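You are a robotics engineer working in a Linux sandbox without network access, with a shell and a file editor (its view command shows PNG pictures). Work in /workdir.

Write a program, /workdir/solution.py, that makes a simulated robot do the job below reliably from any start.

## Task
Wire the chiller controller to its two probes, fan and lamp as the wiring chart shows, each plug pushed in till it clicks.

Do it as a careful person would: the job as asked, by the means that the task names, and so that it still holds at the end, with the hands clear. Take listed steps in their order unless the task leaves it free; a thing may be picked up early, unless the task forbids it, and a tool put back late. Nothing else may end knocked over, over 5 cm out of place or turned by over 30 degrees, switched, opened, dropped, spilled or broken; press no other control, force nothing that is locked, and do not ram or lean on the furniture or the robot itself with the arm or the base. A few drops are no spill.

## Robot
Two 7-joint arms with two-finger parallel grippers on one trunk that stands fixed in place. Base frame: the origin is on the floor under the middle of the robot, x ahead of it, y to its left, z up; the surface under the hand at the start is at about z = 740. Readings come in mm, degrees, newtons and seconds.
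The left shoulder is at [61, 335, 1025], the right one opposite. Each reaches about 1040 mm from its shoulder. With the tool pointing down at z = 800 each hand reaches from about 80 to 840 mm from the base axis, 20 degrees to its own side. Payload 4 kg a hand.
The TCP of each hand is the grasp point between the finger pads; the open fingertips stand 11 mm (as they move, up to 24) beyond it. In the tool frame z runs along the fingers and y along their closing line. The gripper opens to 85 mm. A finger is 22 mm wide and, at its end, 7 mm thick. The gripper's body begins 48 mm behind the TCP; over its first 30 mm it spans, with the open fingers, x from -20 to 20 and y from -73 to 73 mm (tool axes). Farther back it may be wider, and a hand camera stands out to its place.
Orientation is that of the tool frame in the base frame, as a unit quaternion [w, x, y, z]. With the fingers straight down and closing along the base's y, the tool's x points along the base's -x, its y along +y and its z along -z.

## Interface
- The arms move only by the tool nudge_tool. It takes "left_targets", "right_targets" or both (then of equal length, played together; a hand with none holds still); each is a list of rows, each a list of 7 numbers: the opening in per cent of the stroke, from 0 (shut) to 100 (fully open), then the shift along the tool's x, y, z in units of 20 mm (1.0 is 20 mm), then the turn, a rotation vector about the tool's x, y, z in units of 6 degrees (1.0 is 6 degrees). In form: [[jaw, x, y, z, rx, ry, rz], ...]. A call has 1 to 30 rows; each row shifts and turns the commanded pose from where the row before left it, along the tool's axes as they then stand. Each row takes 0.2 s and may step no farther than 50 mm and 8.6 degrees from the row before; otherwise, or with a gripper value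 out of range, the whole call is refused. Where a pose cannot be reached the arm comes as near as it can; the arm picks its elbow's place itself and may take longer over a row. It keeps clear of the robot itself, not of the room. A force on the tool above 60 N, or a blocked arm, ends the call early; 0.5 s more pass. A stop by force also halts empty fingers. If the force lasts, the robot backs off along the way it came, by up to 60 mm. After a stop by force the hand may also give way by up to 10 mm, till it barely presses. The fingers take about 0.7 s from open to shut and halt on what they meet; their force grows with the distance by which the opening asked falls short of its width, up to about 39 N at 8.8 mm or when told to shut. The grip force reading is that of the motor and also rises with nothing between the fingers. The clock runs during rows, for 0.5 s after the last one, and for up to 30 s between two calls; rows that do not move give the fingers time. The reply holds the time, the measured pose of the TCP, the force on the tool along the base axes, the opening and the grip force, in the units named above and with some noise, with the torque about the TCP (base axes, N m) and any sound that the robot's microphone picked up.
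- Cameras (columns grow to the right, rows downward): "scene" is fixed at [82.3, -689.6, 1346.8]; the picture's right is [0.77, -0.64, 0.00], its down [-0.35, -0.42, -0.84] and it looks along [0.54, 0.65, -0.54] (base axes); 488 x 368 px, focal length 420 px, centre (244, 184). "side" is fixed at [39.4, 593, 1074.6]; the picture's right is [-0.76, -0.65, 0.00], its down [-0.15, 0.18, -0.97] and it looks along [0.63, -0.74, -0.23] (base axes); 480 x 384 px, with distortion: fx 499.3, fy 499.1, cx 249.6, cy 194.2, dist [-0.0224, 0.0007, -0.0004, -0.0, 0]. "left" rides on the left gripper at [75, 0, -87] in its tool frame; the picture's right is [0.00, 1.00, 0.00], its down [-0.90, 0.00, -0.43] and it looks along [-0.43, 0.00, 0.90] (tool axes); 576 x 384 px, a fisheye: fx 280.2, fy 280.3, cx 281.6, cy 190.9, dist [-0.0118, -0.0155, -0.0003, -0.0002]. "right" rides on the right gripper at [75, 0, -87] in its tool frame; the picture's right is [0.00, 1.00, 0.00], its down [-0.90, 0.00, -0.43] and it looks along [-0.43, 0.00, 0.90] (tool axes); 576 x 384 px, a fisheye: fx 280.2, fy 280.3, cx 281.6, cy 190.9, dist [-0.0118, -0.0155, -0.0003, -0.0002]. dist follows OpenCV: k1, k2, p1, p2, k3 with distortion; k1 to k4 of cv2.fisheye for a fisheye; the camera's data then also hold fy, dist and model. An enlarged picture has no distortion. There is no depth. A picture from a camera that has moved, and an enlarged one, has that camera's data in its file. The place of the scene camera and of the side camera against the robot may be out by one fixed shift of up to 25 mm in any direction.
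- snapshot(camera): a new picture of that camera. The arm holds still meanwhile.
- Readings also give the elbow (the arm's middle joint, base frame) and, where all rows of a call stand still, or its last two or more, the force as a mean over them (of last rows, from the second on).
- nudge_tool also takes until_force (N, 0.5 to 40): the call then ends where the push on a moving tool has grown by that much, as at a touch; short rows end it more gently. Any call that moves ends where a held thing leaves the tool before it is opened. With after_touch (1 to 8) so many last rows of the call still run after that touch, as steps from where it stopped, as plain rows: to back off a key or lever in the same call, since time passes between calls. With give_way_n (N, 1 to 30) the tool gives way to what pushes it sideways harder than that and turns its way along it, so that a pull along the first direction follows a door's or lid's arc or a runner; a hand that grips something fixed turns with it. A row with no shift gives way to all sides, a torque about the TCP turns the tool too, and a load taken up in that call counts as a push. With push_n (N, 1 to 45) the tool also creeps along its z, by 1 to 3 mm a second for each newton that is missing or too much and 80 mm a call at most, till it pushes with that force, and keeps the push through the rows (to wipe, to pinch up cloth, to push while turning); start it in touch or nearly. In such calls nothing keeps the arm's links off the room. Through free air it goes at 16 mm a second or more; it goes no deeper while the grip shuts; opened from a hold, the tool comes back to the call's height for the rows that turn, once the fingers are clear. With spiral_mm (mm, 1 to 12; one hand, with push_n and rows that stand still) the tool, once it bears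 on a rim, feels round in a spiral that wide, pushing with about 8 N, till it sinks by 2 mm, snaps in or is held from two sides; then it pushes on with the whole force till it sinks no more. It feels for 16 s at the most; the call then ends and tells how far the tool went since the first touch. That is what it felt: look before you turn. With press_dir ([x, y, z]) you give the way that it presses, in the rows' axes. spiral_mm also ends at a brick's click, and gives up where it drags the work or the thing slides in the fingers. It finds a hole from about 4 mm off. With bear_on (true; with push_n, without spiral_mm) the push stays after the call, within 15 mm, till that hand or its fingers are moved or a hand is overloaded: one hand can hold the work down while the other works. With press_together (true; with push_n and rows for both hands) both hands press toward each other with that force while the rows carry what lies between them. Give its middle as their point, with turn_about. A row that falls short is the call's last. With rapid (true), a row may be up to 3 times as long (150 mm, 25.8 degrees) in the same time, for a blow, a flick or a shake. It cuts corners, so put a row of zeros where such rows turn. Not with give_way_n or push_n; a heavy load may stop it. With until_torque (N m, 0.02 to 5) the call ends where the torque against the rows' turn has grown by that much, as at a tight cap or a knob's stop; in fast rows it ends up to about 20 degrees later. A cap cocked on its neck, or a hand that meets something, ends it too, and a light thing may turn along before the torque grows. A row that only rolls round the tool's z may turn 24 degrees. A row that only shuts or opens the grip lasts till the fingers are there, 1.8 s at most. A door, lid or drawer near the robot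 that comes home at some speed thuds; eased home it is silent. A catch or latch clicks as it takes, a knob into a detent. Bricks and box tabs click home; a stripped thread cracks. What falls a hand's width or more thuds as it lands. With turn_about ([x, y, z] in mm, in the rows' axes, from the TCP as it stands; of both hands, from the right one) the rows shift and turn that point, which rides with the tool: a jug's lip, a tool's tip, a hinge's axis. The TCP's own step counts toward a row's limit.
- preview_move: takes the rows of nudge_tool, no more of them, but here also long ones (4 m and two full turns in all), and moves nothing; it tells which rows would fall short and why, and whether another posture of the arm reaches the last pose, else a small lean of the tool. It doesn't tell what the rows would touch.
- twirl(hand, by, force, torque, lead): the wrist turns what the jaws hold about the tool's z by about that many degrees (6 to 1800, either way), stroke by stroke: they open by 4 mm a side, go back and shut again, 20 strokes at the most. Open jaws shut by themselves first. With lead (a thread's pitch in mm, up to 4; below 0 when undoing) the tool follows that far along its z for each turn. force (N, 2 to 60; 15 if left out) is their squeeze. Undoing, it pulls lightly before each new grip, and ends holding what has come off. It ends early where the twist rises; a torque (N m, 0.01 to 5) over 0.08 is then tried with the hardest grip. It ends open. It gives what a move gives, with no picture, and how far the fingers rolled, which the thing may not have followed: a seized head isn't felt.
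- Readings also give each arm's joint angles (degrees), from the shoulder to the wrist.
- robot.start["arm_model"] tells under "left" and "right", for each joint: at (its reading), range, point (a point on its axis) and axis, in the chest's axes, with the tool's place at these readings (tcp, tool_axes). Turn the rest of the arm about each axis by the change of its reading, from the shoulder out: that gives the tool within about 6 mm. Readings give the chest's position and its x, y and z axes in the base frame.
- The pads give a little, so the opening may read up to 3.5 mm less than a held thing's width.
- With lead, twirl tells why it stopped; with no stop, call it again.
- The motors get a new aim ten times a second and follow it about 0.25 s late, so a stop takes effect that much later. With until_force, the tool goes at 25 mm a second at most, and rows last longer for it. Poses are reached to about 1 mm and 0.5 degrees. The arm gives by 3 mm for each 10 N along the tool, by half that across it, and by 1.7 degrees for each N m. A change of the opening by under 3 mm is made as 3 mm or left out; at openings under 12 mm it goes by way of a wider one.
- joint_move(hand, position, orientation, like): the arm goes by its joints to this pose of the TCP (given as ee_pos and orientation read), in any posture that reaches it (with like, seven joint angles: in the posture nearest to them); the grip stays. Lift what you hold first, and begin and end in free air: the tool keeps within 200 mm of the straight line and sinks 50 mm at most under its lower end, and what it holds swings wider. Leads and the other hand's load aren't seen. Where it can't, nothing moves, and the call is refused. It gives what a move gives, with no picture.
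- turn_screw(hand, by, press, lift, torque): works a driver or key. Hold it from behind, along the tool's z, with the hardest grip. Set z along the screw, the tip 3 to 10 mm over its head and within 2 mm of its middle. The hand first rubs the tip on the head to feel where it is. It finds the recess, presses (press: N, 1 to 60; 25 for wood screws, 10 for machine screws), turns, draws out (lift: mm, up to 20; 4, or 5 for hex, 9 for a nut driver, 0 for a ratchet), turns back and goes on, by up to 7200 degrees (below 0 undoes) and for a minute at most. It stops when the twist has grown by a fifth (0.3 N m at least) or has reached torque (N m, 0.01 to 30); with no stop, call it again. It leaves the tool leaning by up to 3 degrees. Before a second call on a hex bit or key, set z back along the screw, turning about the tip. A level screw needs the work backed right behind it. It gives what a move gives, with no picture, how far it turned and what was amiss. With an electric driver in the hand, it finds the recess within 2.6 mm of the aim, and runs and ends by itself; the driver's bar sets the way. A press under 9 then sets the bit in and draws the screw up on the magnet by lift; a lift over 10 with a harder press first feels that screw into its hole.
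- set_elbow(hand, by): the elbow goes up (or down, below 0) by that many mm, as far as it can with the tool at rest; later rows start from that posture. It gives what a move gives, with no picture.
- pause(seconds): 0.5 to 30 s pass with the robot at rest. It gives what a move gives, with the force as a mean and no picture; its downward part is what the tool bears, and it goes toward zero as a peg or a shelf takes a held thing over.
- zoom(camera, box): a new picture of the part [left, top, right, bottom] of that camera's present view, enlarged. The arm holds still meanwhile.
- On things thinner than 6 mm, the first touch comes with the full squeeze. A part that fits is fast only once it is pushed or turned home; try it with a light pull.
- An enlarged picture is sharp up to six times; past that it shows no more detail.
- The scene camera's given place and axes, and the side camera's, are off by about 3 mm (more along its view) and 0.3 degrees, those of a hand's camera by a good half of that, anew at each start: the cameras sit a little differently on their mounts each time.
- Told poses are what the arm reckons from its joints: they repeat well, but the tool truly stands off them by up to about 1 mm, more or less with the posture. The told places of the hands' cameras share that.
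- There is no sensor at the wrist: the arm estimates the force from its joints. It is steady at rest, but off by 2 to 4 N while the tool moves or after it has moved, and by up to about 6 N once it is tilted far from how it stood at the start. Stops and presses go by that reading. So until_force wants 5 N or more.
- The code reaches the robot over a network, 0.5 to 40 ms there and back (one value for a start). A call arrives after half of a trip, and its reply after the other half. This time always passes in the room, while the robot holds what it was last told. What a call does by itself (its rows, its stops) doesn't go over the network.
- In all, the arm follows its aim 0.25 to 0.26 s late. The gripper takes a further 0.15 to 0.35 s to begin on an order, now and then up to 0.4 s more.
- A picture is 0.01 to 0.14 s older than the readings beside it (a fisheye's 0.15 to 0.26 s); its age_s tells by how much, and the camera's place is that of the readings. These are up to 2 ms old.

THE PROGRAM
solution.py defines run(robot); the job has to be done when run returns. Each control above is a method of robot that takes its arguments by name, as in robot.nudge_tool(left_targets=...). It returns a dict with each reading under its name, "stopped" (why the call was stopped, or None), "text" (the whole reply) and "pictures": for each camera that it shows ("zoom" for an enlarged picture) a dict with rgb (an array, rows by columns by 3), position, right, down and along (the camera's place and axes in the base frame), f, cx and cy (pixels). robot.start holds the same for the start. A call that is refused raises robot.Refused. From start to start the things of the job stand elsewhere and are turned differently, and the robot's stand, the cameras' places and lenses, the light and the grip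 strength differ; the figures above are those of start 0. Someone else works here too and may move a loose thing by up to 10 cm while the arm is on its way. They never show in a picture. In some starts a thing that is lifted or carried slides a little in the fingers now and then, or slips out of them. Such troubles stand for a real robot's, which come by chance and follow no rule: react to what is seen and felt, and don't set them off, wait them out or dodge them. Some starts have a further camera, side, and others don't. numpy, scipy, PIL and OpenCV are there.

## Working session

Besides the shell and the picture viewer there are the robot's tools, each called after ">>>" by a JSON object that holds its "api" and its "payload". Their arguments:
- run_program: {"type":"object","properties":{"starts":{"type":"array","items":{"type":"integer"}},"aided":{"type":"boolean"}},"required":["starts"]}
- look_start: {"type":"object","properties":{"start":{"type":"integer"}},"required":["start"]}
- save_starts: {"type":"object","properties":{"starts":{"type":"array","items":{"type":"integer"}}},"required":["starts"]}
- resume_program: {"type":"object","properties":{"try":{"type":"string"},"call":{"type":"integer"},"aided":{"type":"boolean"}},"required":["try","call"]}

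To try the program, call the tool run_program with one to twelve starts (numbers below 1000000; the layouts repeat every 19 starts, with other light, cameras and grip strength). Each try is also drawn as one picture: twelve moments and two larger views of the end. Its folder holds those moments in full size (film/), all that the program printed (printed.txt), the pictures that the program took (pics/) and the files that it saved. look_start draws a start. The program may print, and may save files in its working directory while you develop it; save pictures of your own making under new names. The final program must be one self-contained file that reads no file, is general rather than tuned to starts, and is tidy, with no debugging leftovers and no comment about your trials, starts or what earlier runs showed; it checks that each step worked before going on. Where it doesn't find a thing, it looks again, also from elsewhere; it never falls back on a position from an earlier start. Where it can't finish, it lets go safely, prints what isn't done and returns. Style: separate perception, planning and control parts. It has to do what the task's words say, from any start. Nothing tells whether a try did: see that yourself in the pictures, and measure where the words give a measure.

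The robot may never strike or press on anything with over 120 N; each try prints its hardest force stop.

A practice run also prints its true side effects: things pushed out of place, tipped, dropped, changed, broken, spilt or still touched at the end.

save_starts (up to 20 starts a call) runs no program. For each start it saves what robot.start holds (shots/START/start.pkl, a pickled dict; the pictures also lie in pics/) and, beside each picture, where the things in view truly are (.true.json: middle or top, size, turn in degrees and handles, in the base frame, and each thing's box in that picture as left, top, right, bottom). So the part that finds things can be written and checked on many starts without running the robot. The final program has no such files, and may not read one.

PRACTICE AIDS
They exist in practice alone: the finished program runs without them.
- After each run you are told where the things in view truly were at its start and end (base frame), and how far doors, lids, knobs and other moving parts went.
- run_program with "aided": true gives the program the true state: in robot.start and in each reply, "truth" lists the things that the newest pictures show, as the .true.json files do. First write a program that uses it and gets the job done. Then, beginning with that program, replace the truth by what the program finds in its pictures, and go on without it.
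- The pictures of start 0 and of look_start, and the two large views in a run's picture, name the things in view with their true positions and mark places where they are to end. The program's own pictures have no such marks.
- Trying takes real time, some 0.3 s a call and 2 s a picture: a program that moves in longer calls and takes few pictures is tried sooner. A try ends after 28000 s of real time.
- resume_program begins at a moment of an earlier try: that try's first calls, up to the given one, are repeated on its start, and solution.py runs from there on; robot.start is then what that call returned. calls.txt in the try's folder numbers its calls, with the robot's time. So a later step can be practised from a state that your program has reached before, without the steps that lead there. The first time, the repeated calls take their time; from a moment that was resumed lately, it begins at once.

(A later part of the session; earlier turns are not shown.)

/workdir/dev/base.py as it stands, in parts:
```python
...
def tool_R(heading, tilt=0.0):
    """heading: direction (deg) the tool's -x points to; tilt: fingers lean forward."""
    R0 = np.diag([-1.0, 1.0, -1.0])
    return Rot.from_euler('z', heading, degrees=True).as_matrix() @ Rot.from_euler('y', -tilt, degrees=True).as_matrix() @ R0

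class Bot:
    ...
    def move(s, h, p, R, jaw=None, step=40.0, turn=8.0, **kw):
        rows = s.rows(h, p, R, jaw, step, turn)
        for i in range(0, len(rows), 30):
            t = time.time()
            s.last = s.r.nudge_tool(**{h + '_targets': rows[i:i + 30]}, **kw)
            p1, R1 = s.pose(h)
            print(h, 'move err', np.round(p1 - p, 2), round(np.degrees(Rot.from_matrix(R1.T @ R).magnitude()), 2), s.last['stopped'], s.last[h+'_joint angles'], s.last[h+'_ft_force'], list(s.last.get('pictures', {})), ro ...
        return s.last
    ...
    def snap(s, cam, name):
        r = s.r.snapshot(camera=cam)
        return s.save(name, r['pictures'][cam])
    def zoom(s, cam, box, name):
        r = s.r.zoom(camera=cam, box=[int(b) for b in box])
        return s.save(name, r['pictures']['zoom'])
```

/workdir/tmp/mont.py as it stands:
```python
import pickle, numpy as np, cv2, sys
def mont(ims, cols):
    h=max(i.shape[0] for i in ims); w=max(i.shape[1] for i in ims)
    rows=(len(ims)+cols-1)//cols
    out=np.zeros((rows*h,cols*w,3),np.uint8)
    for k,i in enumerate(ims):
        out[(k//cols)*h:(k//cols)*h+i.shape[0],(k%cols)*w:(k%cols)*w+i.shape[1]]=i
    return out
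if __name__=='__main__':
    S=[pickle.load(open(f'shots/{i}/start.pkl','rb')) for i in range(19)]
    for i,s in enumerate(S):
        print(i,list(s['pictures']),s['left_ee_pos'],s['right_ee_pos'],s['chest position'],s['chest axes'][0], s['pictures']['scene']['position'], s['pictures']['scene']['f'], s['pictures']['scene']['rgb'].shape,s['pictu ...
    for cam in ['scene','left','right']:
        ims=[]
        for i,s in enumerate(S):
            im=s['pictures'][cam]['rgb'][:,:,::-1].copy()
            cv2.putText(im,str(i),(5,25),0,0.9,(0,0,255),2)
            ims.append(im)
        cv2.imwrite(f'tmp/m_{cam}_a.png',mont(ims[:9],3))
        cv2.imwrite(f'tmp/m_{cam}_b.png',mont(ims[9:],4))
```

```bash
cd /workdir; ls runs/002_start0 runs/002_start0/pics; cat runs/002_start0/calls.txt; head -5 runs/002_start0/printed.txt; python3 - <<'E'
import sys; sys.path.insert(0,'tmp')
from mont import mont
import cv2,pickle
d='runs/002_start0/'
ims=[pickle.load(open(d+n+'.pkl','rb'))['rgb'][:,:,::-1] for n in ['a0','b0','c0','a1','b1','c1']]
cv2.imwrite('tmp/v.png',mont(ims,3))
ims=[pickle.load(open(d+n+'.pkl','rb'))['rgb'][:,:,::-1] for n in ['c2','d0','d1','e0','e1']]
cv2.imwrite('tmp/v2.png',mont(ims,3))
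E
```

```text
runs/002_start0:
a0.pkl
a1.pkl
b0.pkl
b1.pkl
c0.pkl
c1.pkl
c2.pkl
calls.txt
d0.pkl
d1.pkl
e0.pkl
e1.pkl
film
film.png
pics
printed.txt
solution.py

runs/002_start0/pics:
000_left.json
000_left.png
000_right.json
000_right.png
000_scene.json
000_scene.png
000_side.json
000_side.png
002_left.json
002_left.png
003_zoom.json
003_zoom.png
005_right.json
005_right.png
006_zoom.json
006_zoom.png
010_left.json
010_left.png
011_zoom.json
011_zoom.png
012_zoom.json
012_zoom.png
016_left.json
016_left.png
017_zoom.json
017_zoom.png
018_side.json
018_side.png
019_scene.json
019_scene.png
1 1.9 s nudge_tool
2 1.9 s snapshot
3 2.0 s zoom
4 4.1 s nudge_tool
5 4.2 s snapshot
6 4.2 s zoom
7 6.0 s nudge_tool
8 8.5 s nudge_tool
9 8.5 s snapshot
10 8.5 s zoom
11 8.6 s zoom
12 10.1 s nudge_tool
13 13.8 s nudge_tool
14 13.8 s snapshot
15 13.9 s zoom
16 14.0 s snapshot
17 14.0 s snapshot
18 17.1 s nudge_tool
['Refused', 'start']
left move err [-0.4  0.1  0. ] 0.3 None [12.9, 29.8, -12.9, 105.6, 29.5, 30.0, 133.0] [-2.3, 0.9, -0.8] [] 1.14
t: 1.9
left_ee_pos: [559.6, 170.1, 880.0]
left_orientation: [0.172, 0.0, 0.985, 0.002]
```

View /workdir/tmp/v.png

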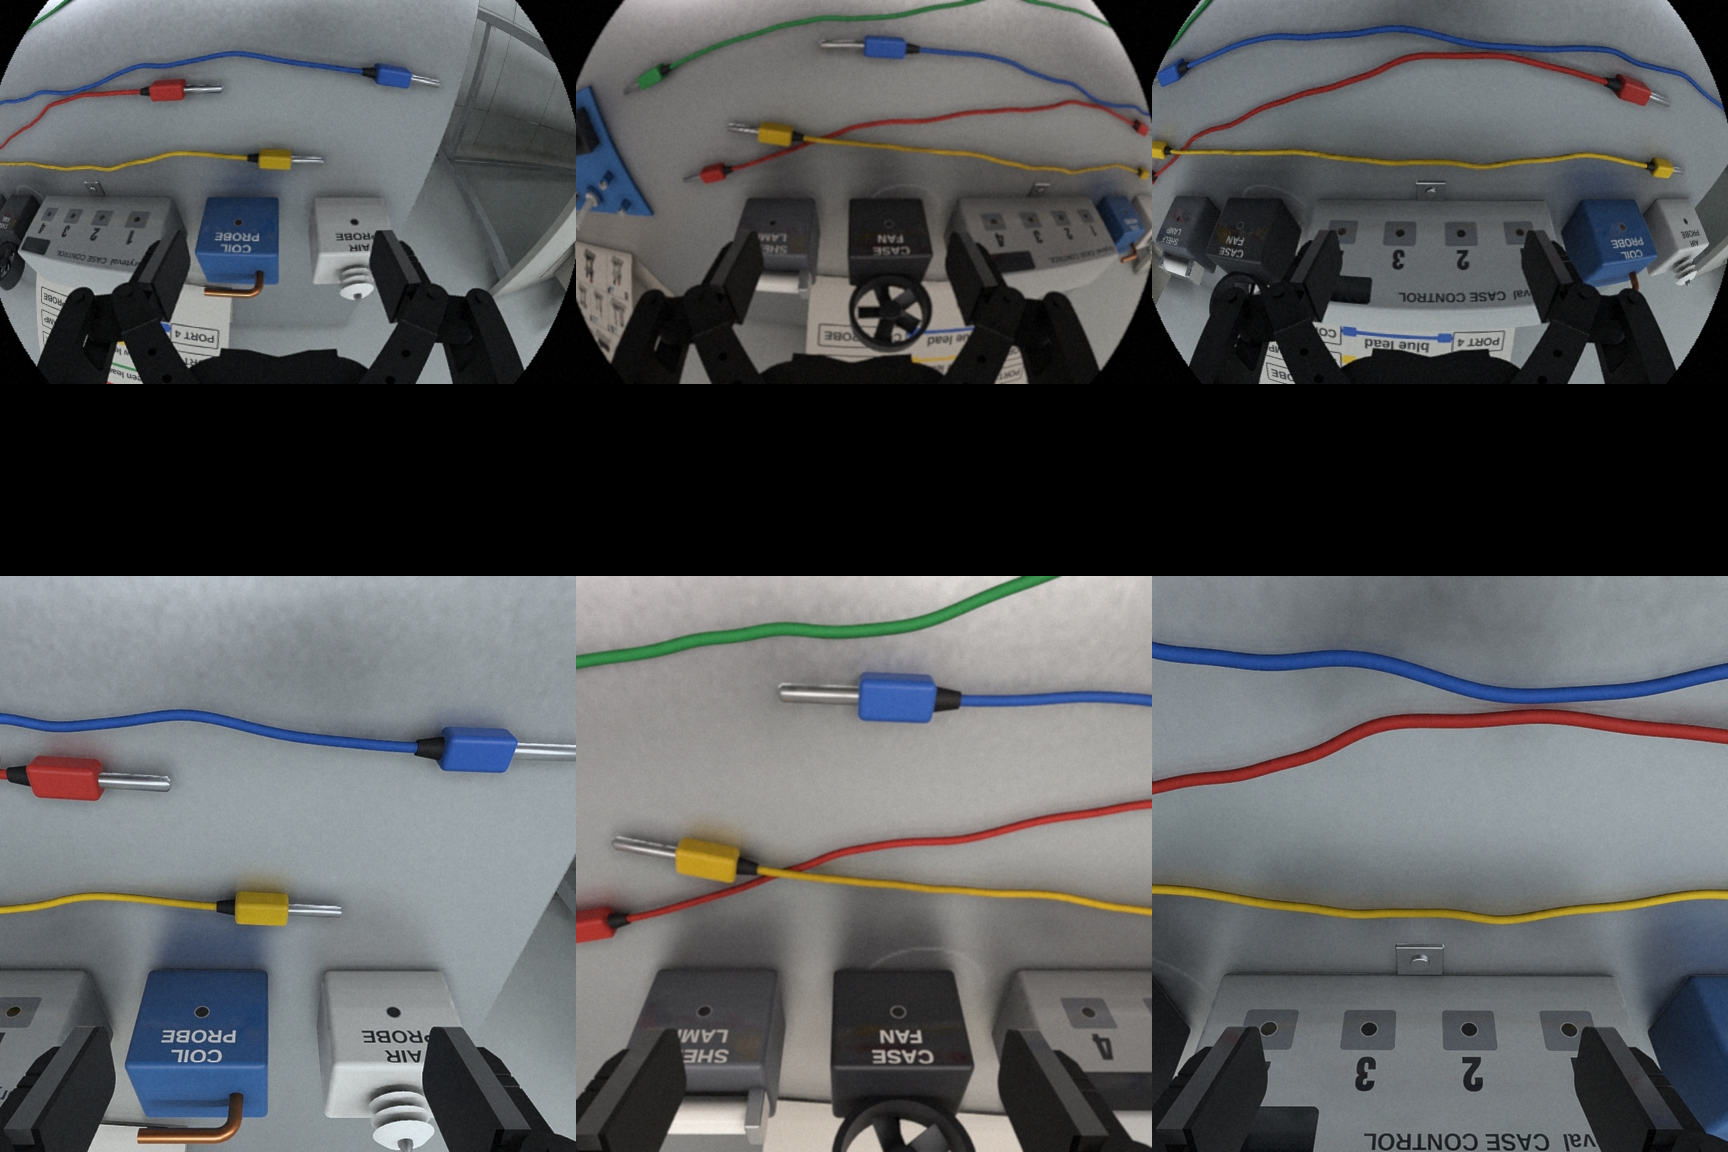

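View /workdir/tmp/v2.png

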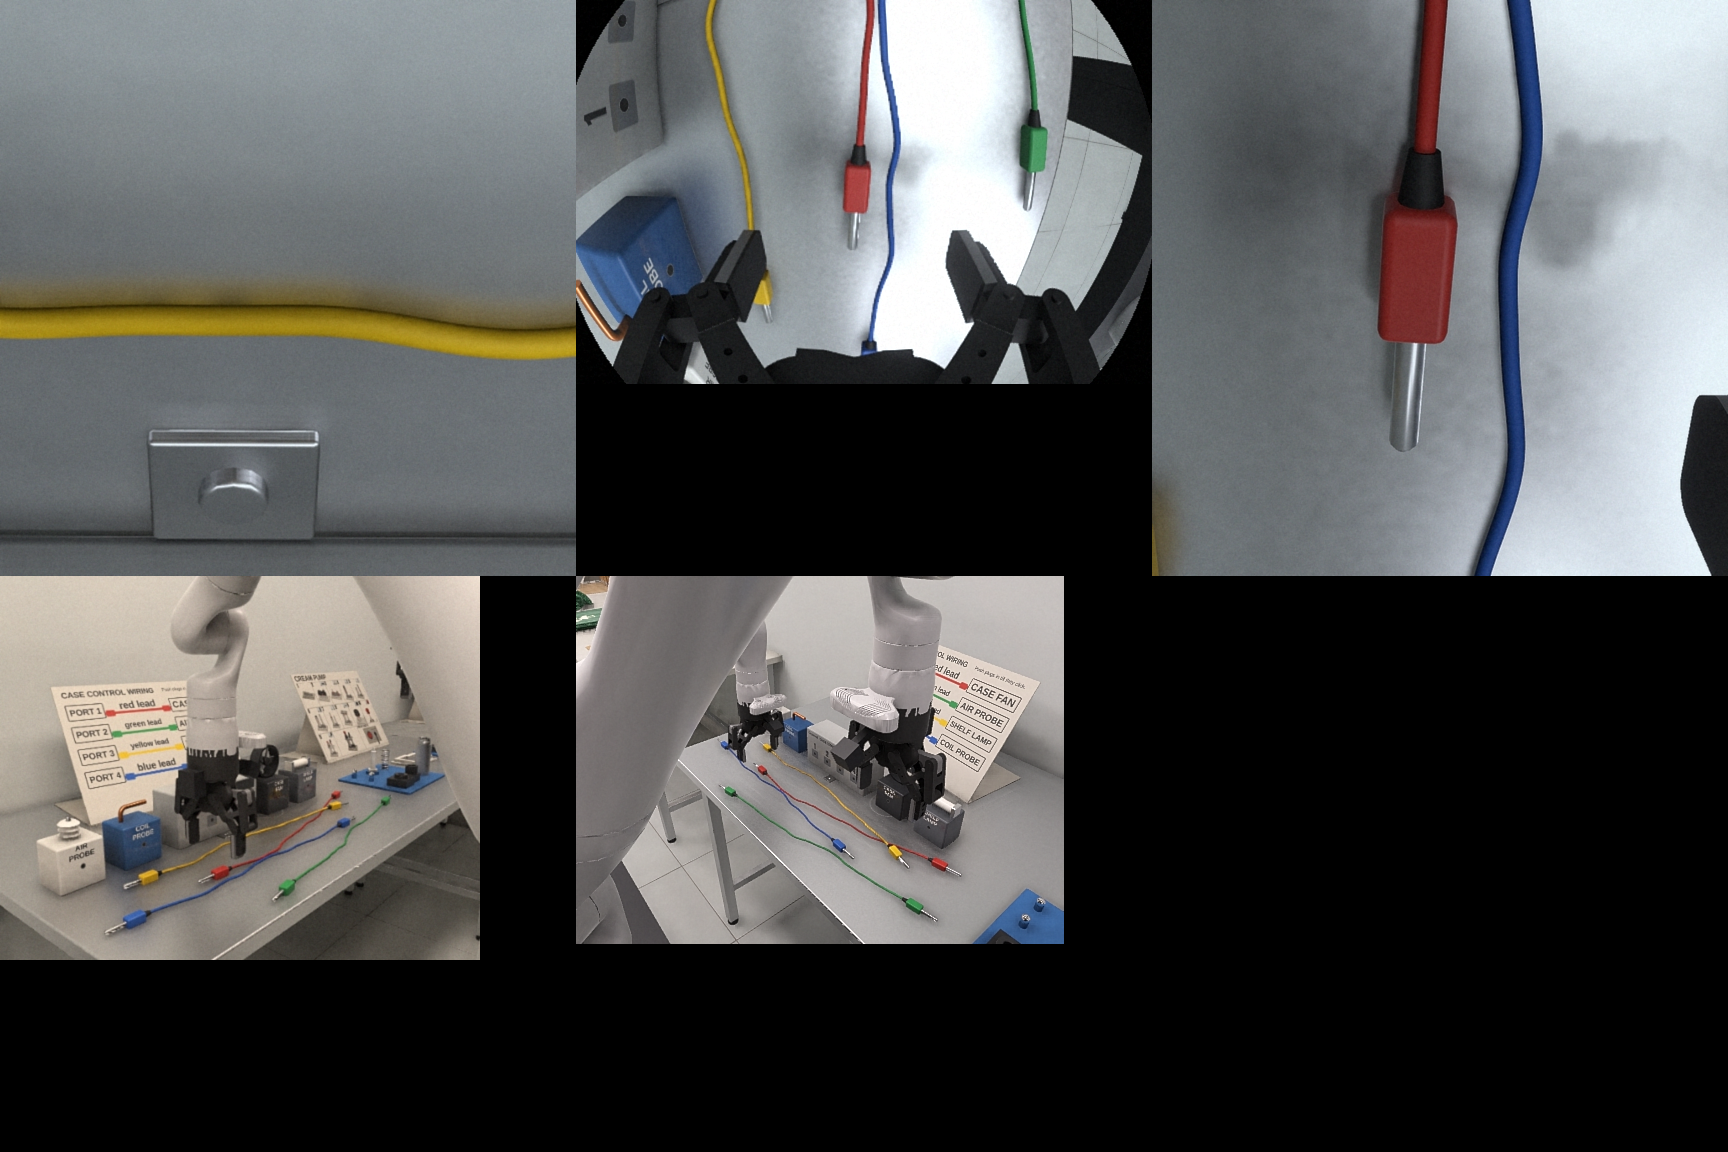

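```bash
cd /workdir; cat > dev/cam.py <<'E'
import numpy as np, cv2, pickle
class Cam:
    def __init__(s,p):
        s.p=p; s.rgb=p['rgb']; s.o=np.array(p['position'],float)
        s.R=np.array([p['right'],p['down'],p['along']],float)
        s.f=p['f']; s.fy=p.get('fy',p['f']); s.c=np.array([p['cx'],p['cy']]); s.model=p.get('model'); s.k=np.array(p.get('dist',[0]*5),float)
    def project(s,P):
        q=(np.asarray(P,float)-s.o)@s.R.T
        if s.model=='fisheye':
            r=np.hypot(q[...,0],q[...,1])+1e-9; t=np.arctan2(r,q[...,2]); k=s.k
            td=t*(1+k[0]*t**2+k[1]*t**4+k[2]*t**6+k[3]*t**8)
            x=q[...,:2]*(td/r)[...,None]
        else:
            x=q[...,:2]/q[...,2:]
            if s.model:
                r2=(x**2).sum(-1,keepdims=True); x=x*(1+s.k[0]*r2+s.k[1]*r2**2)
        return x*[s.f,s.fy]+s.c
    def ray(s,uv):
        x=(np.asarray(uv,float)-s.c)/[s.f,s.fy]
        if s.model=='fisheye':
            td=np.linalg.norm(x,axis=-1)+1e-9; t=td.copy(); k=s.k
            for _ in range(10): t=td/(1+k[0]*t**2+k[1]*t**4+k[2]*t**6+k[3]*t**8)
            d=np.concatenate([x*(np.sin(t)/td)[...,None],np.cos(t)[...,None]],-1)
        else:
            d=np.concatenate([x,np.ones(x.shape[:-1]+(1,))],-1); d/=np.linalg.norm(d,axis=-1,keepdims=True)
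        return d@s.R
    def onz(s,uv,z):
        d=s.ray(uv); return s.o+d*((z-s.o[2])/d[...,2])[...,None]
    def onx(s,uv,x):
        d=s.ray(uv); return s.o+d*((x-s.o[0])/d[...,0])[...,None]
    def rect(s,O,U,V,nu,nv):
        g=np.array(O)+np.arange(nu)[None,:,None]*np.array(U)+np.arange(nv)[:,None,None]*np.array(V)
        m=s.project(g).astype(np.float32)
        return cv2.remap(s.rgb,m[...,0],m[...,1],cv2.INTER_LINEAR)
def load(p): return Cam(pickle.load(open(p,'rb')))
def tri(obs):
    A=np.zeros((3,3)); b=np.zeros(3)
    for c,uv in obs:
        d=c.ray(uv); M=np.eye(3)-np.outer(d,d); A+=M; b+=M@c.o
    return np.linalg.solve(A,b)
E
python3 - <<'E'
import sys; sys.path.insert(0,'dev'); sys.path.insert(0,'tmp')
from cam import *
from mont import mont
np.set_printoptions(precision=1,suppress=True)
d='runs/002_start0/'
C={n:load(d+n+'.pkl') for n in ['a0','b0','c0','a1','b1','c1','d0','d1']}
print('bottom edges')
for n,pts in [('a1',[(150,394),(265,394),(322,394),(442,394)]),('b1',[(84,393),(202,393),(260,393),(380,393)]),('c1',[(75,399),(462,400)])]:
    print(n,C[n].onz(pts,740))
print('port1',tri([(C['a1'],(13,435)),(C['c1'],(416,453)),(C['d0'],(47,105))]))
print('coil',tri([(C['a1'],(202,435)),(C['d0'],(95,270))]))
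print('port4',tri([(C['b1'],(512,436)),(C['c1'],(117,453))]))
print('plug',C['d1'].onz([(275,152),(270,205),(262,342),(252,445)],747), C['d1'].onz([(234,210),(300,212),(228,338),(294,340)],753))
X=660
ims=[]
for n in ['a1','b1','c1']:
    ims.append(C[n].rect((X,300,880),(0,-0.4,0),(0,0,-0.4),1750,400)[:,:,::-1])
cv2.imwrite('tmp/v.png',mont(ims,1))
E
```

```text
bottom edges
a1 [[668.1  92.7 740. ]
 [668.2 165.6 740. ]
 [668.2 201.7 740. ]
 [668.3 277.9 740. ]]
b1 [[ 666.7 -379.2  740. ]
 [ 666.6 -304.7  740. ]
 [ 666.5 -268.1  740. ]
 [ 666.3 -192.5  740. ]]
c1 [[ 668.4 -154.4  740. ]
 [ 668.5   52.8  740. ]]
port1 [665.2  21.1 774.3]
coil [663.8 129.7 774.9]
port4 [ 664.5 -123.2  775.5]
plug [[538.9  59.3 747. ]
 [539.8  69.5 747. ]
 [541.3  99.2 747. ]
 [543.4 125.2 747. ]] [[546.3  68.3 753. ]
 [534.4  68.7 753. ]
 [547.9  94.8 753. ]
 [535.   95.3 753. ]]
```

View /workdir/tmp/v.png

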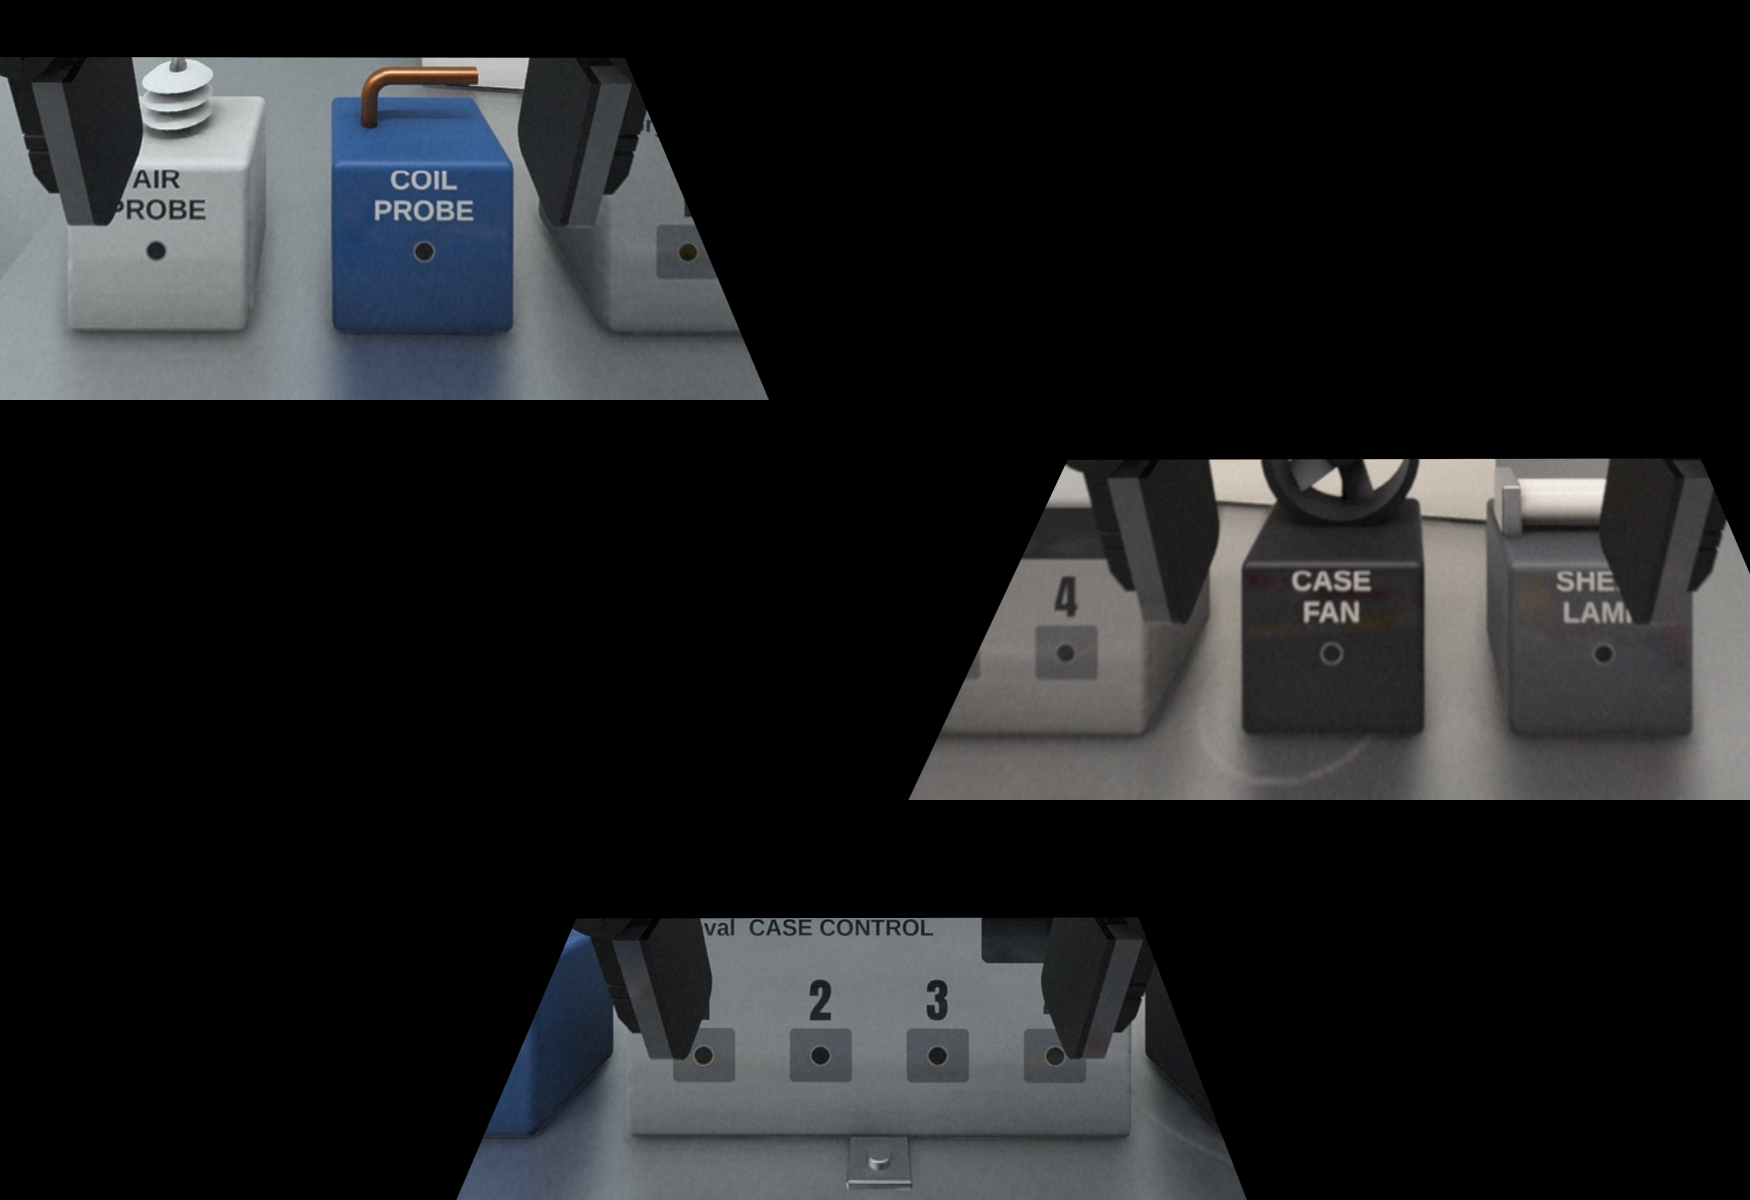

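```bash
cd /workdir; python3 - <<'E'
import sys; sys.path.insert(0,'dev'); sys.path.insert(0,'tmp')
from cam import *
from mont import mont
ims=[]
for i in range(19):
    s=pickle.load(open(f'shots/{i}/start.pkl','rb'))
    L,R=Cam(s['pictures']['left']),Cam(s['pictures']['right'])
    st=2.0
    a=L.rect((800,600,740),(0,-st,0),(-st,0,0),600,300); b=R.rect((800,600,740),(0,-st,0),(-st,0,0),600,300)
    mid=int((600-(L.o[1]+R.o[1])/2)/st)
    a[:,mid:]=b[:,mid:]
    a=a[:,:,::-1].copy()
    for x in range(300,800,100): cv2.line(a,(0,int((800-x)/st)),(8,int((800-x)/st)),(0,0,255)); cv2.putText(a,str(x),(10,int((800-x)/st)+4),0,0.35,(0,0,255))
    for y in range(-500,600,100): cv2.line(a,(int((600-y)/st),292),(int((600-y)/st),300),(0,0,255)); cv2.putText(a,str(y),(int((600-y)/st)-10,290),0,0.35,(0,0,255))
    cv2.putText(a,str(i),(550,25),0,0.9,(0,0,255),2)
    ims.append(a)
cv2.imwrite('tmp/v.png',mont(ims[:12],3)); cv2.imwrite('tmp/v2.png',mont(ims[12:],3))
E
```

```text
(no output)
```

View /workdir/tmp/v.png

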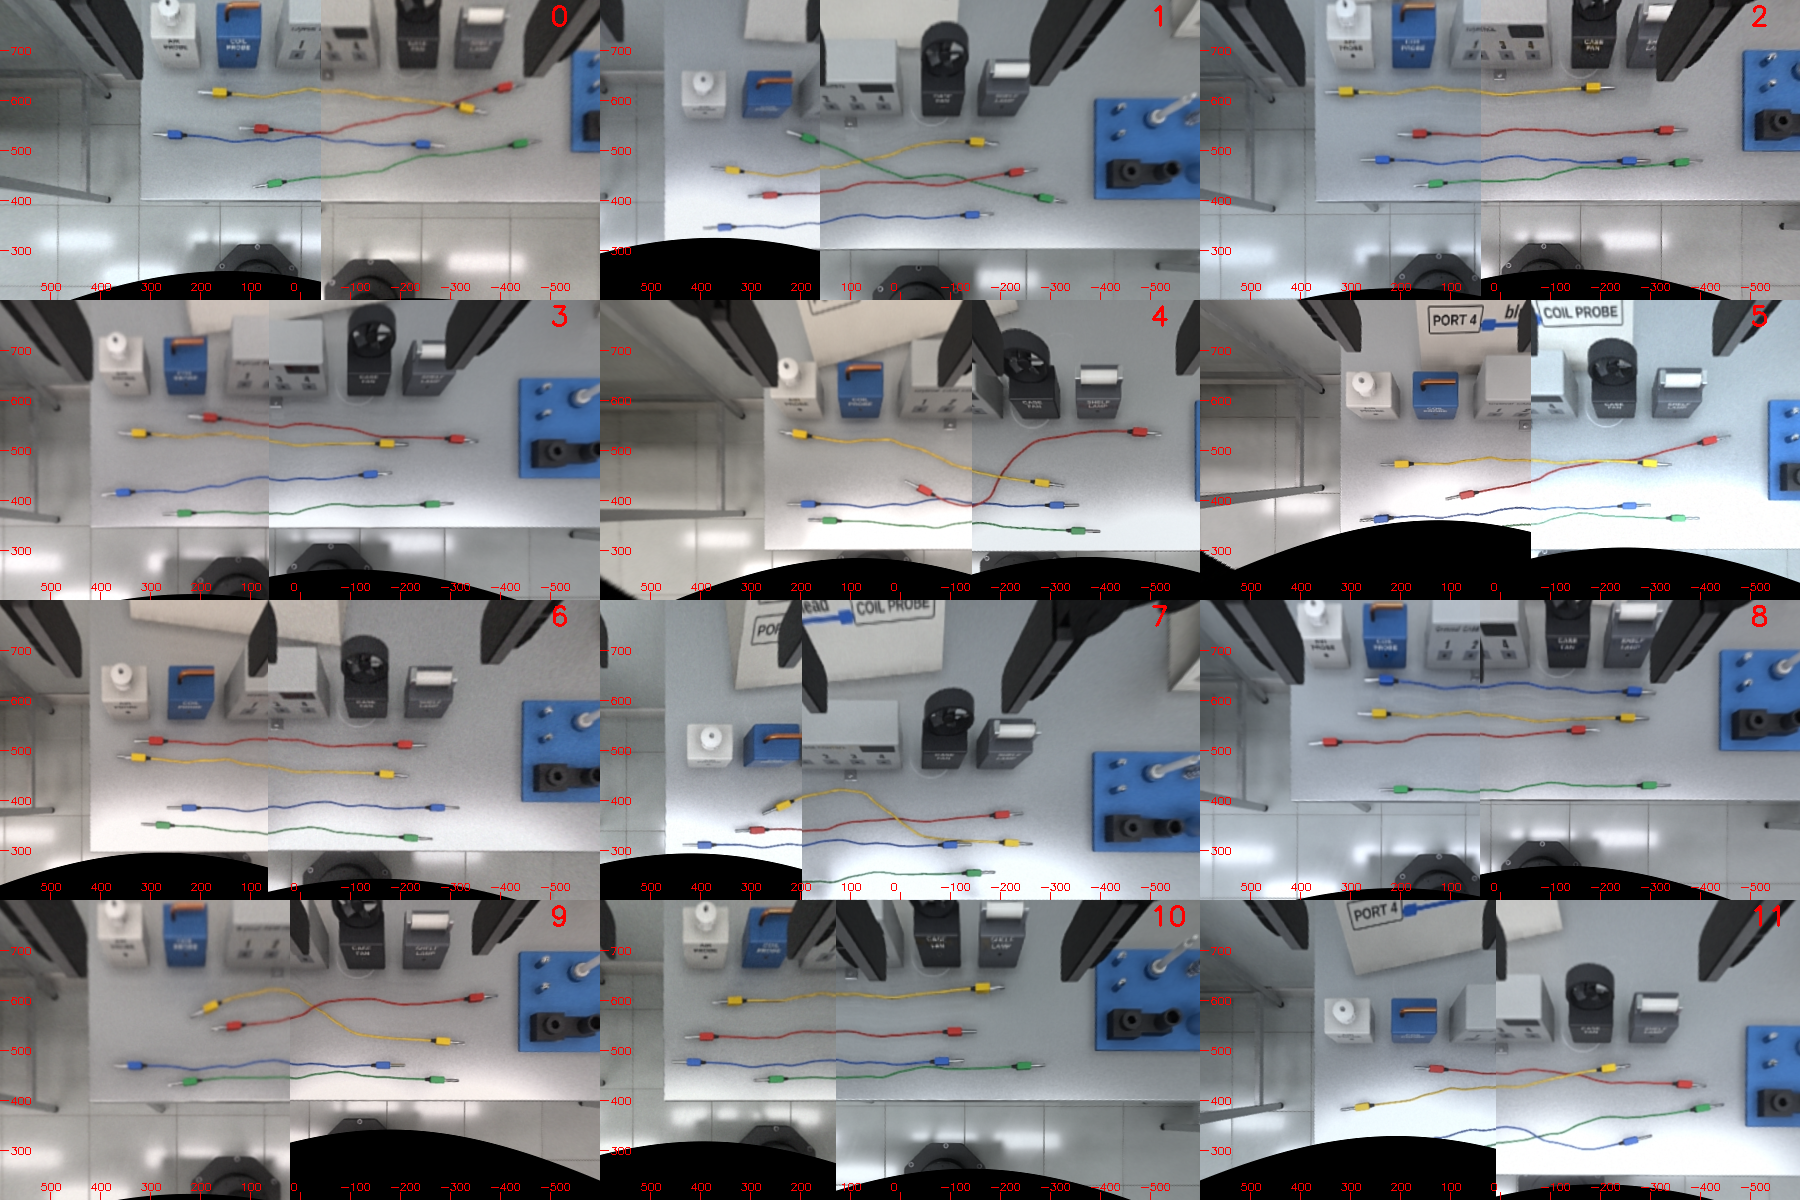

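View /workdir/tmp/v2.png

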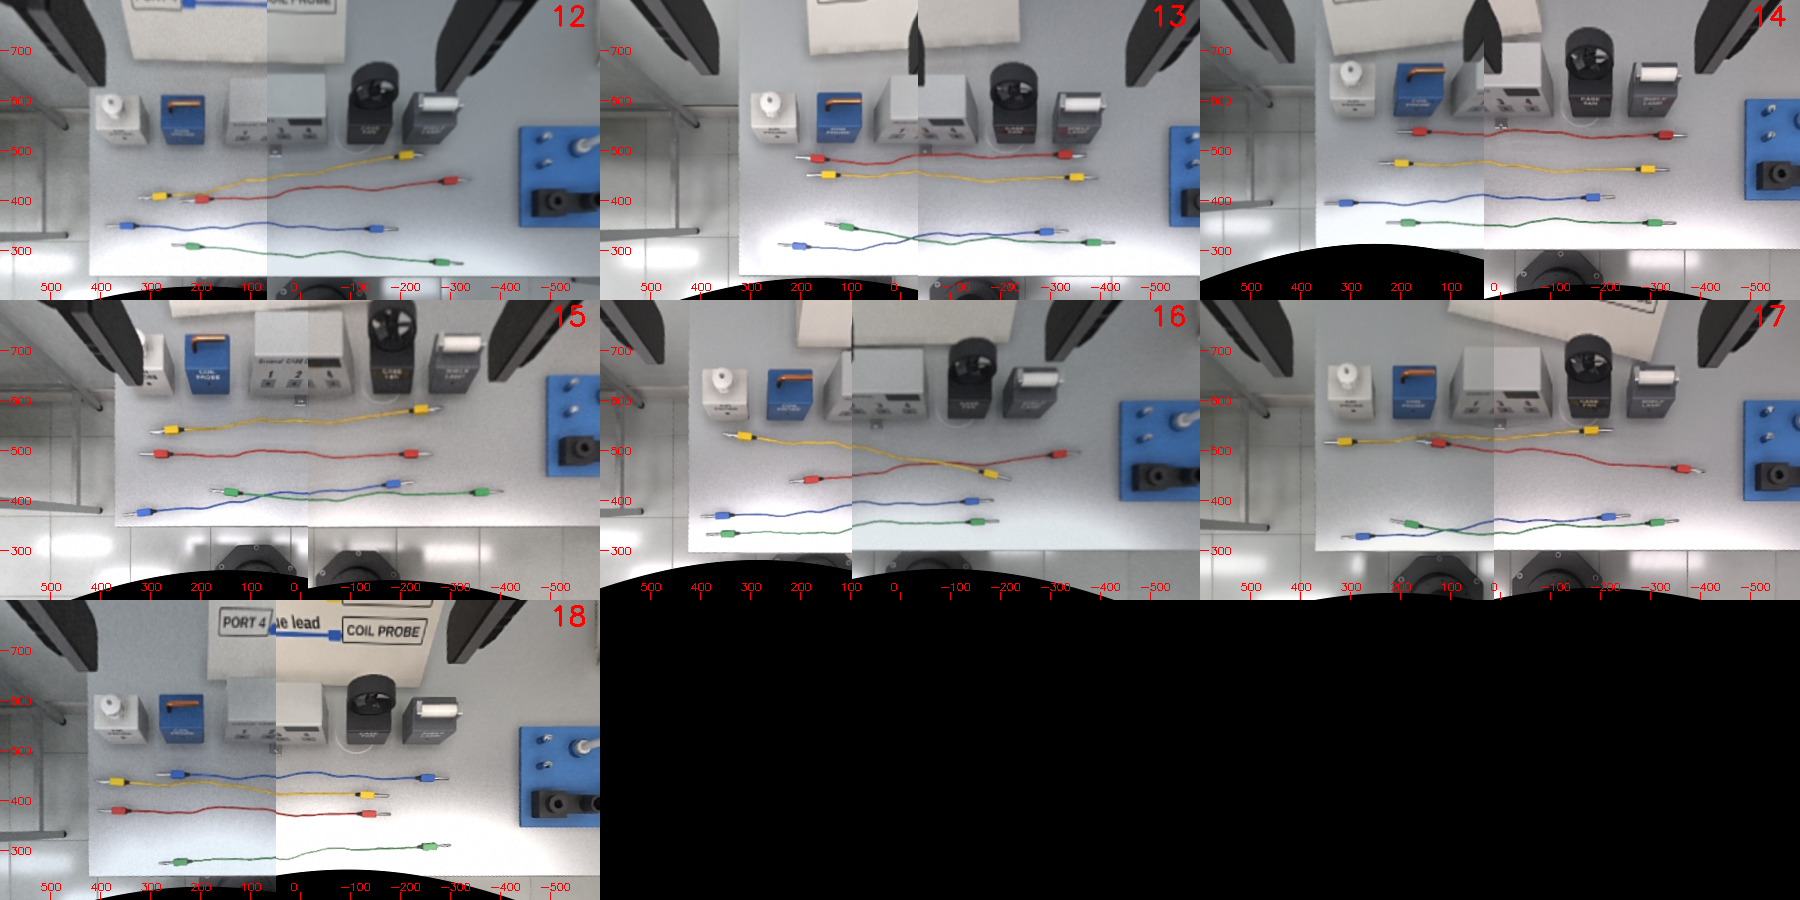

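```bash
cd /workdir; cat dev/base.py > solution.py; cat >> solution.py <<'E'

def show(r, h='left'):
    extra = [l for l in r['text'].split('\n') if not l.startswith(('left', 'right', 'chest', 't:'))]
    print('   t', r['t'], r[h+'_ee_pos'], r[h+'_orientation'], 'F', r[h+'_ft_force'], 'T', r[h+'_wrist_torque'], 'w', r[h+'_grip_width'], r[h+'_finger_force'], r['stopped'], extra)

def run(robot):
    b = Bot(robot)
    h = 'left'; tilt = 14
    b.move('right', (400, -400, 1000), tool_R(0, 0))
    c = np.array([540.3, 93, 747.]); hd = 86.0
    d = np.array([np.cos(np.radians(hd)), np.sin(np.radians(hd)), 0])
    R = tool_R(hd, tilt)
    tip = c + d * (4 - 17); tip[2] = 740 + 2 + 11 * np.sin(np.radians(tilt))
    p = tip - R[:, 2] * 24.5
    b.move(h, p + [0, 0, 120], R, jaw=26)
    b.move(h, p + [0, 0, 30], R)
    show(b.last)
    for i in range(2):
        b.last = robot.nudge_tool(left_targets=[[26, 0, 0, 0, 0, 0, 0]]); show(b.last)
    for i in range(3):
        b.move(h, p + [0, 0, 30], R); show(b.last)
    b.snap(h, 'a0'); b.zoom(h, (210, 150, 354, 294), 'a1')
    b.move(h, p, R, step=10); show(b.last)
    b.snap(h, 'b0'); b.zoom(h, (210, 150, 354, 294), 'b1')
    b.jaw[h] = 0
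    b.last = robot.nudge_tool(left_targets=[[0, 0, 0, 0, 0, 0, 0]]); show(b.last)
    b.zoom(h, (210, 150, 354, 294), 'c1')
    b.move(h, p + [0, 0, 35], R, step=15); show(b.last)
    b.zoom(h, (210, 150, 354, 294), 'd1')
    S = np.array([665, 22, 775.])
    R2 = tool_R(0, tilt)
    pin_tool = R.T @ (c + d * 34 - p)
    print('pin in tool', pin_tool)
    q = S - R2 @ pin_tool
    b.move(h, q - [30, 0, 0], R2, step=20); show(b.last)
    b.snap(h, 'e0'); b.zoom(h, (210, 200, 354, 344), 'e1')
    b.move(h, q - [5, 0, 0], R2, step=10); show(b.last)
    b.snap(h, 'f0'); b.zoom(h, (234, 220, 330, 316), 'f1')
    r = robot.snapshot(camera='side'); print([t for t in r['truth'] if t['name'] == 'red plug'] if isinstance(r['truth'], list) else r['truth'])
    b.zoom('side', (150, 190, 250, 270), 'g1')
    for k in range(20):
        b.move(h, q + [-3 + 2 * k, 0, 0], R2, step=10); show(b.last)
        if k in (1, 3, 10): b.zoom(h, (234, 220, 330, 316), 'h%d' % k)
        if np.linalg.norm(b.last['left_ft_force']) > 35: break
    b.zoom(h, (234, 220, 330, 316), 'i1')
    b.zoom('side', (150, 190, 250, 270), 'j1')
E
```

```text
(no output)
```

>>> {"api": "run_program", "payload": {"starts": [0], "aided": true}}

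```text
start 0: the program ran to its end; ended at 27 s after 43 calls; force stops 0; side effects: ctl red lead a is still touched; picture: runs/003_start0/film.png
truly, at the start (base frame, mm): green lead middle [472.0, -188.0, 743.0]; green plug middle [431.0, 66.0, 747.0], turned -89.0 degrees; green plug middle [514.0, -441.0, 747.0], turned -89.0 degrees; blue lead middle [520.0, 6.0, 743.0]; blue plug middle [528.0, 263.0, 747.0], turned -111.0 degrees; blue plug middle [510.0, -251.0, 747.0], turned -87.0 degrees; red lead middle [566.0, -161.0, 743.0]; red plug middle [540.0, 93.0, 747.0], turned -86.0 degrees; red plug middle [626.0, -411.0, 747.0], turned -99.0 degrees; yellow lead middle [608.0, -82.0, 743.0]; yellow plug middle [611.0, 175.0, 747.0], turned -89.0 degrees; yellow plug middle [580.0, -336.0, 747.0], turned -96.0 degrees
truly, at the end (base frame, mm): green lead middle [472.0, -188.0, 743.0]; green plug middle [431.0, 66.0, 747.0], turned -89.0 degrees; green plug middle [514.0, -441.0, 747.0], turned -89.0 degrees; blue lead middle [521.0, 5.0, 743.0]; blue plug middle [528.0, 262.0, 747.0], turned -125.0 degrees; blue plug middle [510.0, -252.0, 747.0], turned -86.0 degrees; red lead middle [572.0, -162.0, 748.0]; red plug middle [644.0, 22.0, 775.0], turned 8.0 degrees; red plug middle [626.0, -408.0, 747.0], turned -179.0 degrees; yellow lead middle [608.0, -82.0, 743.0]; yellow plug middle [611.0, 175.0, 747.0], turned -88.0 degrees; yellow plug middle [580.0, -336.0, 747.0], turned -98.0 degrees; valve body middle [543.0, -609.0, 768.0], turned -90.0 degrees; wiring chart middle [950.0, -132.0, 873.0], turned -98.0 degrees; valve ball middle [618.0, -570.0, 766.0], turned 90.0 degrees; valve ball middle [668.0, -570.0, 766.0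], turned 90.0 degrees
   t 19.6 [613.8, 21.1, 797.5] [0.122, -0.001, 0.993, -0.002] F [-3.1, 1.2, 0.1] T [0.0, -0.31, -0.12] w 13.9 38.7 None []
left move err [-1.37 -0.7   0.97] 0.52 None [20.8, 52.6, -22.4, 78.1, 36.8, 44.7, 122.0] [-5.4, 0.2, 1.9] [] 0.88
   t 20.3 [613.7, 21.3, 797.4] [0.124, 0.0, 0.992, -0.004] F [-5.4, 0.2, 1.9] T [-0.03, -0.33, -0.17] w 13.9 38.9 None []
left move err [ 0.23 -0.4   0.47] 0.55 None [21.1, 53.2, -22.2, 76.8, 37.0, 45.9, 122.5] [-4.0, -0.8, 2.5] [] 1.47
   t 21.1 [617.3, 21.6, 796.9] [0.124, 0.003, 0.992, 0.003] F [-4.0, -0.8, 2.5] T [-0.19, -0.32, -0.05] w 13.9 38.3 None []
left move err [ 0.13 -0.5   0.97] 0.28 None [20.8, 53.4, -22.5, 76.2, 36.6, 46.3, 122.9] [-4.5, -1.1, 2.2] [] 1.33
   t 21.8 [619.2, 21.5, 797.4] [0.121, 0.001, 0.993, 0.002] F [-4.5, -1.1, 2.2] T [-0.08, -0.4, -0.08] w 13.9 38.8 None []
left move err [-0.37 -0.4   0.27] 0.51 None [20.3, 53.4, -22.7, 76.4, 36.4, 45.6, 122.9] [-4.6, -1.8, 1.9] [] 1.27
   t 22.6 [620.7, 21.6, 796.7] [0.122, -0.002, 0.993, -0.004] F [-4.6, -1.8, 1.9] T [-0.01, -0.46, 0.0] w 13.9 38.7 None []
left move err [-1.17 -0.    0.57] 0.36 None [20.2, 53.6, -22.8, 76.1, 36.4, 45.9, 123.4] [-7.6, -1.7, 3.6] [] 1.37
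   t 23.3 [621.9, 22.0, 797.0] [0.121, 0.0, 0.993, -0.003] F [-7.6, -1.7, 3.6] T [0.0, -0.43, 0.13] w 13.9 38.6 None []
left move err [-2.17 -0.3   0.17] 0.58 None [21.0, 53.9, -22.4, 75.2, 36.7, 46.9, 123.2] [-11.4, -0.8, 5.9] [] 1.45
   t 24.0 [622.9, 21.7, 796.6] [0.122, 0.001, 0.993, 0.005] F [-11.4, -0.8, 5.9] T [0.12, -0.31, 0.0] w 13.9 38.6 None []
left move err [-1.77 -0.4  -0.23] 0.47 None [20.3, 54.4, -23.0, 74.3, 36.1, 47.4, 124.1] [-14.9, -0.3, 6.8] [] 1.41
   t 24.8 [625.3, 21.6, 796.2] [0.118, -0.001, 0.993, 0.001] F [-14.9, -0.3, 6.8] T [0.01, -0.4, 0.14] w 13.9 39.2 None []
left move err [-3.17 -0.4  -0.33] 0.69 None [20.2, 54.6, -23.2, 73.9, 36.0, 47.8, 124.5] [-20.3, 0.9, 9.2] [] 1.21
   t 25.5 [625.9, 21.6, 796.1] [0.116, 0.001, 0.993, 0.001] F [-20.3, 0.9, 9.2] T [-0.01, -0.11, 0.09] w 13.9 38.9 None []
left move err [-4.47 -0.3  -0.33] 0.83 None [20.5, 54.4, -22.3, 73.8, 34.7, 47.4, 125.6] [-26.1, 1.7, 10.5] [] 1.33
   t 26.3 [626.6, 21.7, 796.1] [0.115, 0.002, 0.993, -0.001] F [-26.1, 1.7, 10.5] T [0.02, 0.31, 0.02] w 13.9 38.6 None []
left move err [-6.47 -0.3  -0.33] 0.71 None [20.6, 54.5, -22.2, 73.7, 34.8, 47.5, 125.5] [-37.4, 3.8, 13.8] [] 0.89
   t 27.0 [626.6, 21.7, 796.1] [0.116, 0.002, 0.993, 0.0] F [-37.4, 3.8, 13.8] T [0.05, 0.35, 0.08] w 13.9 38.3 None []
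```

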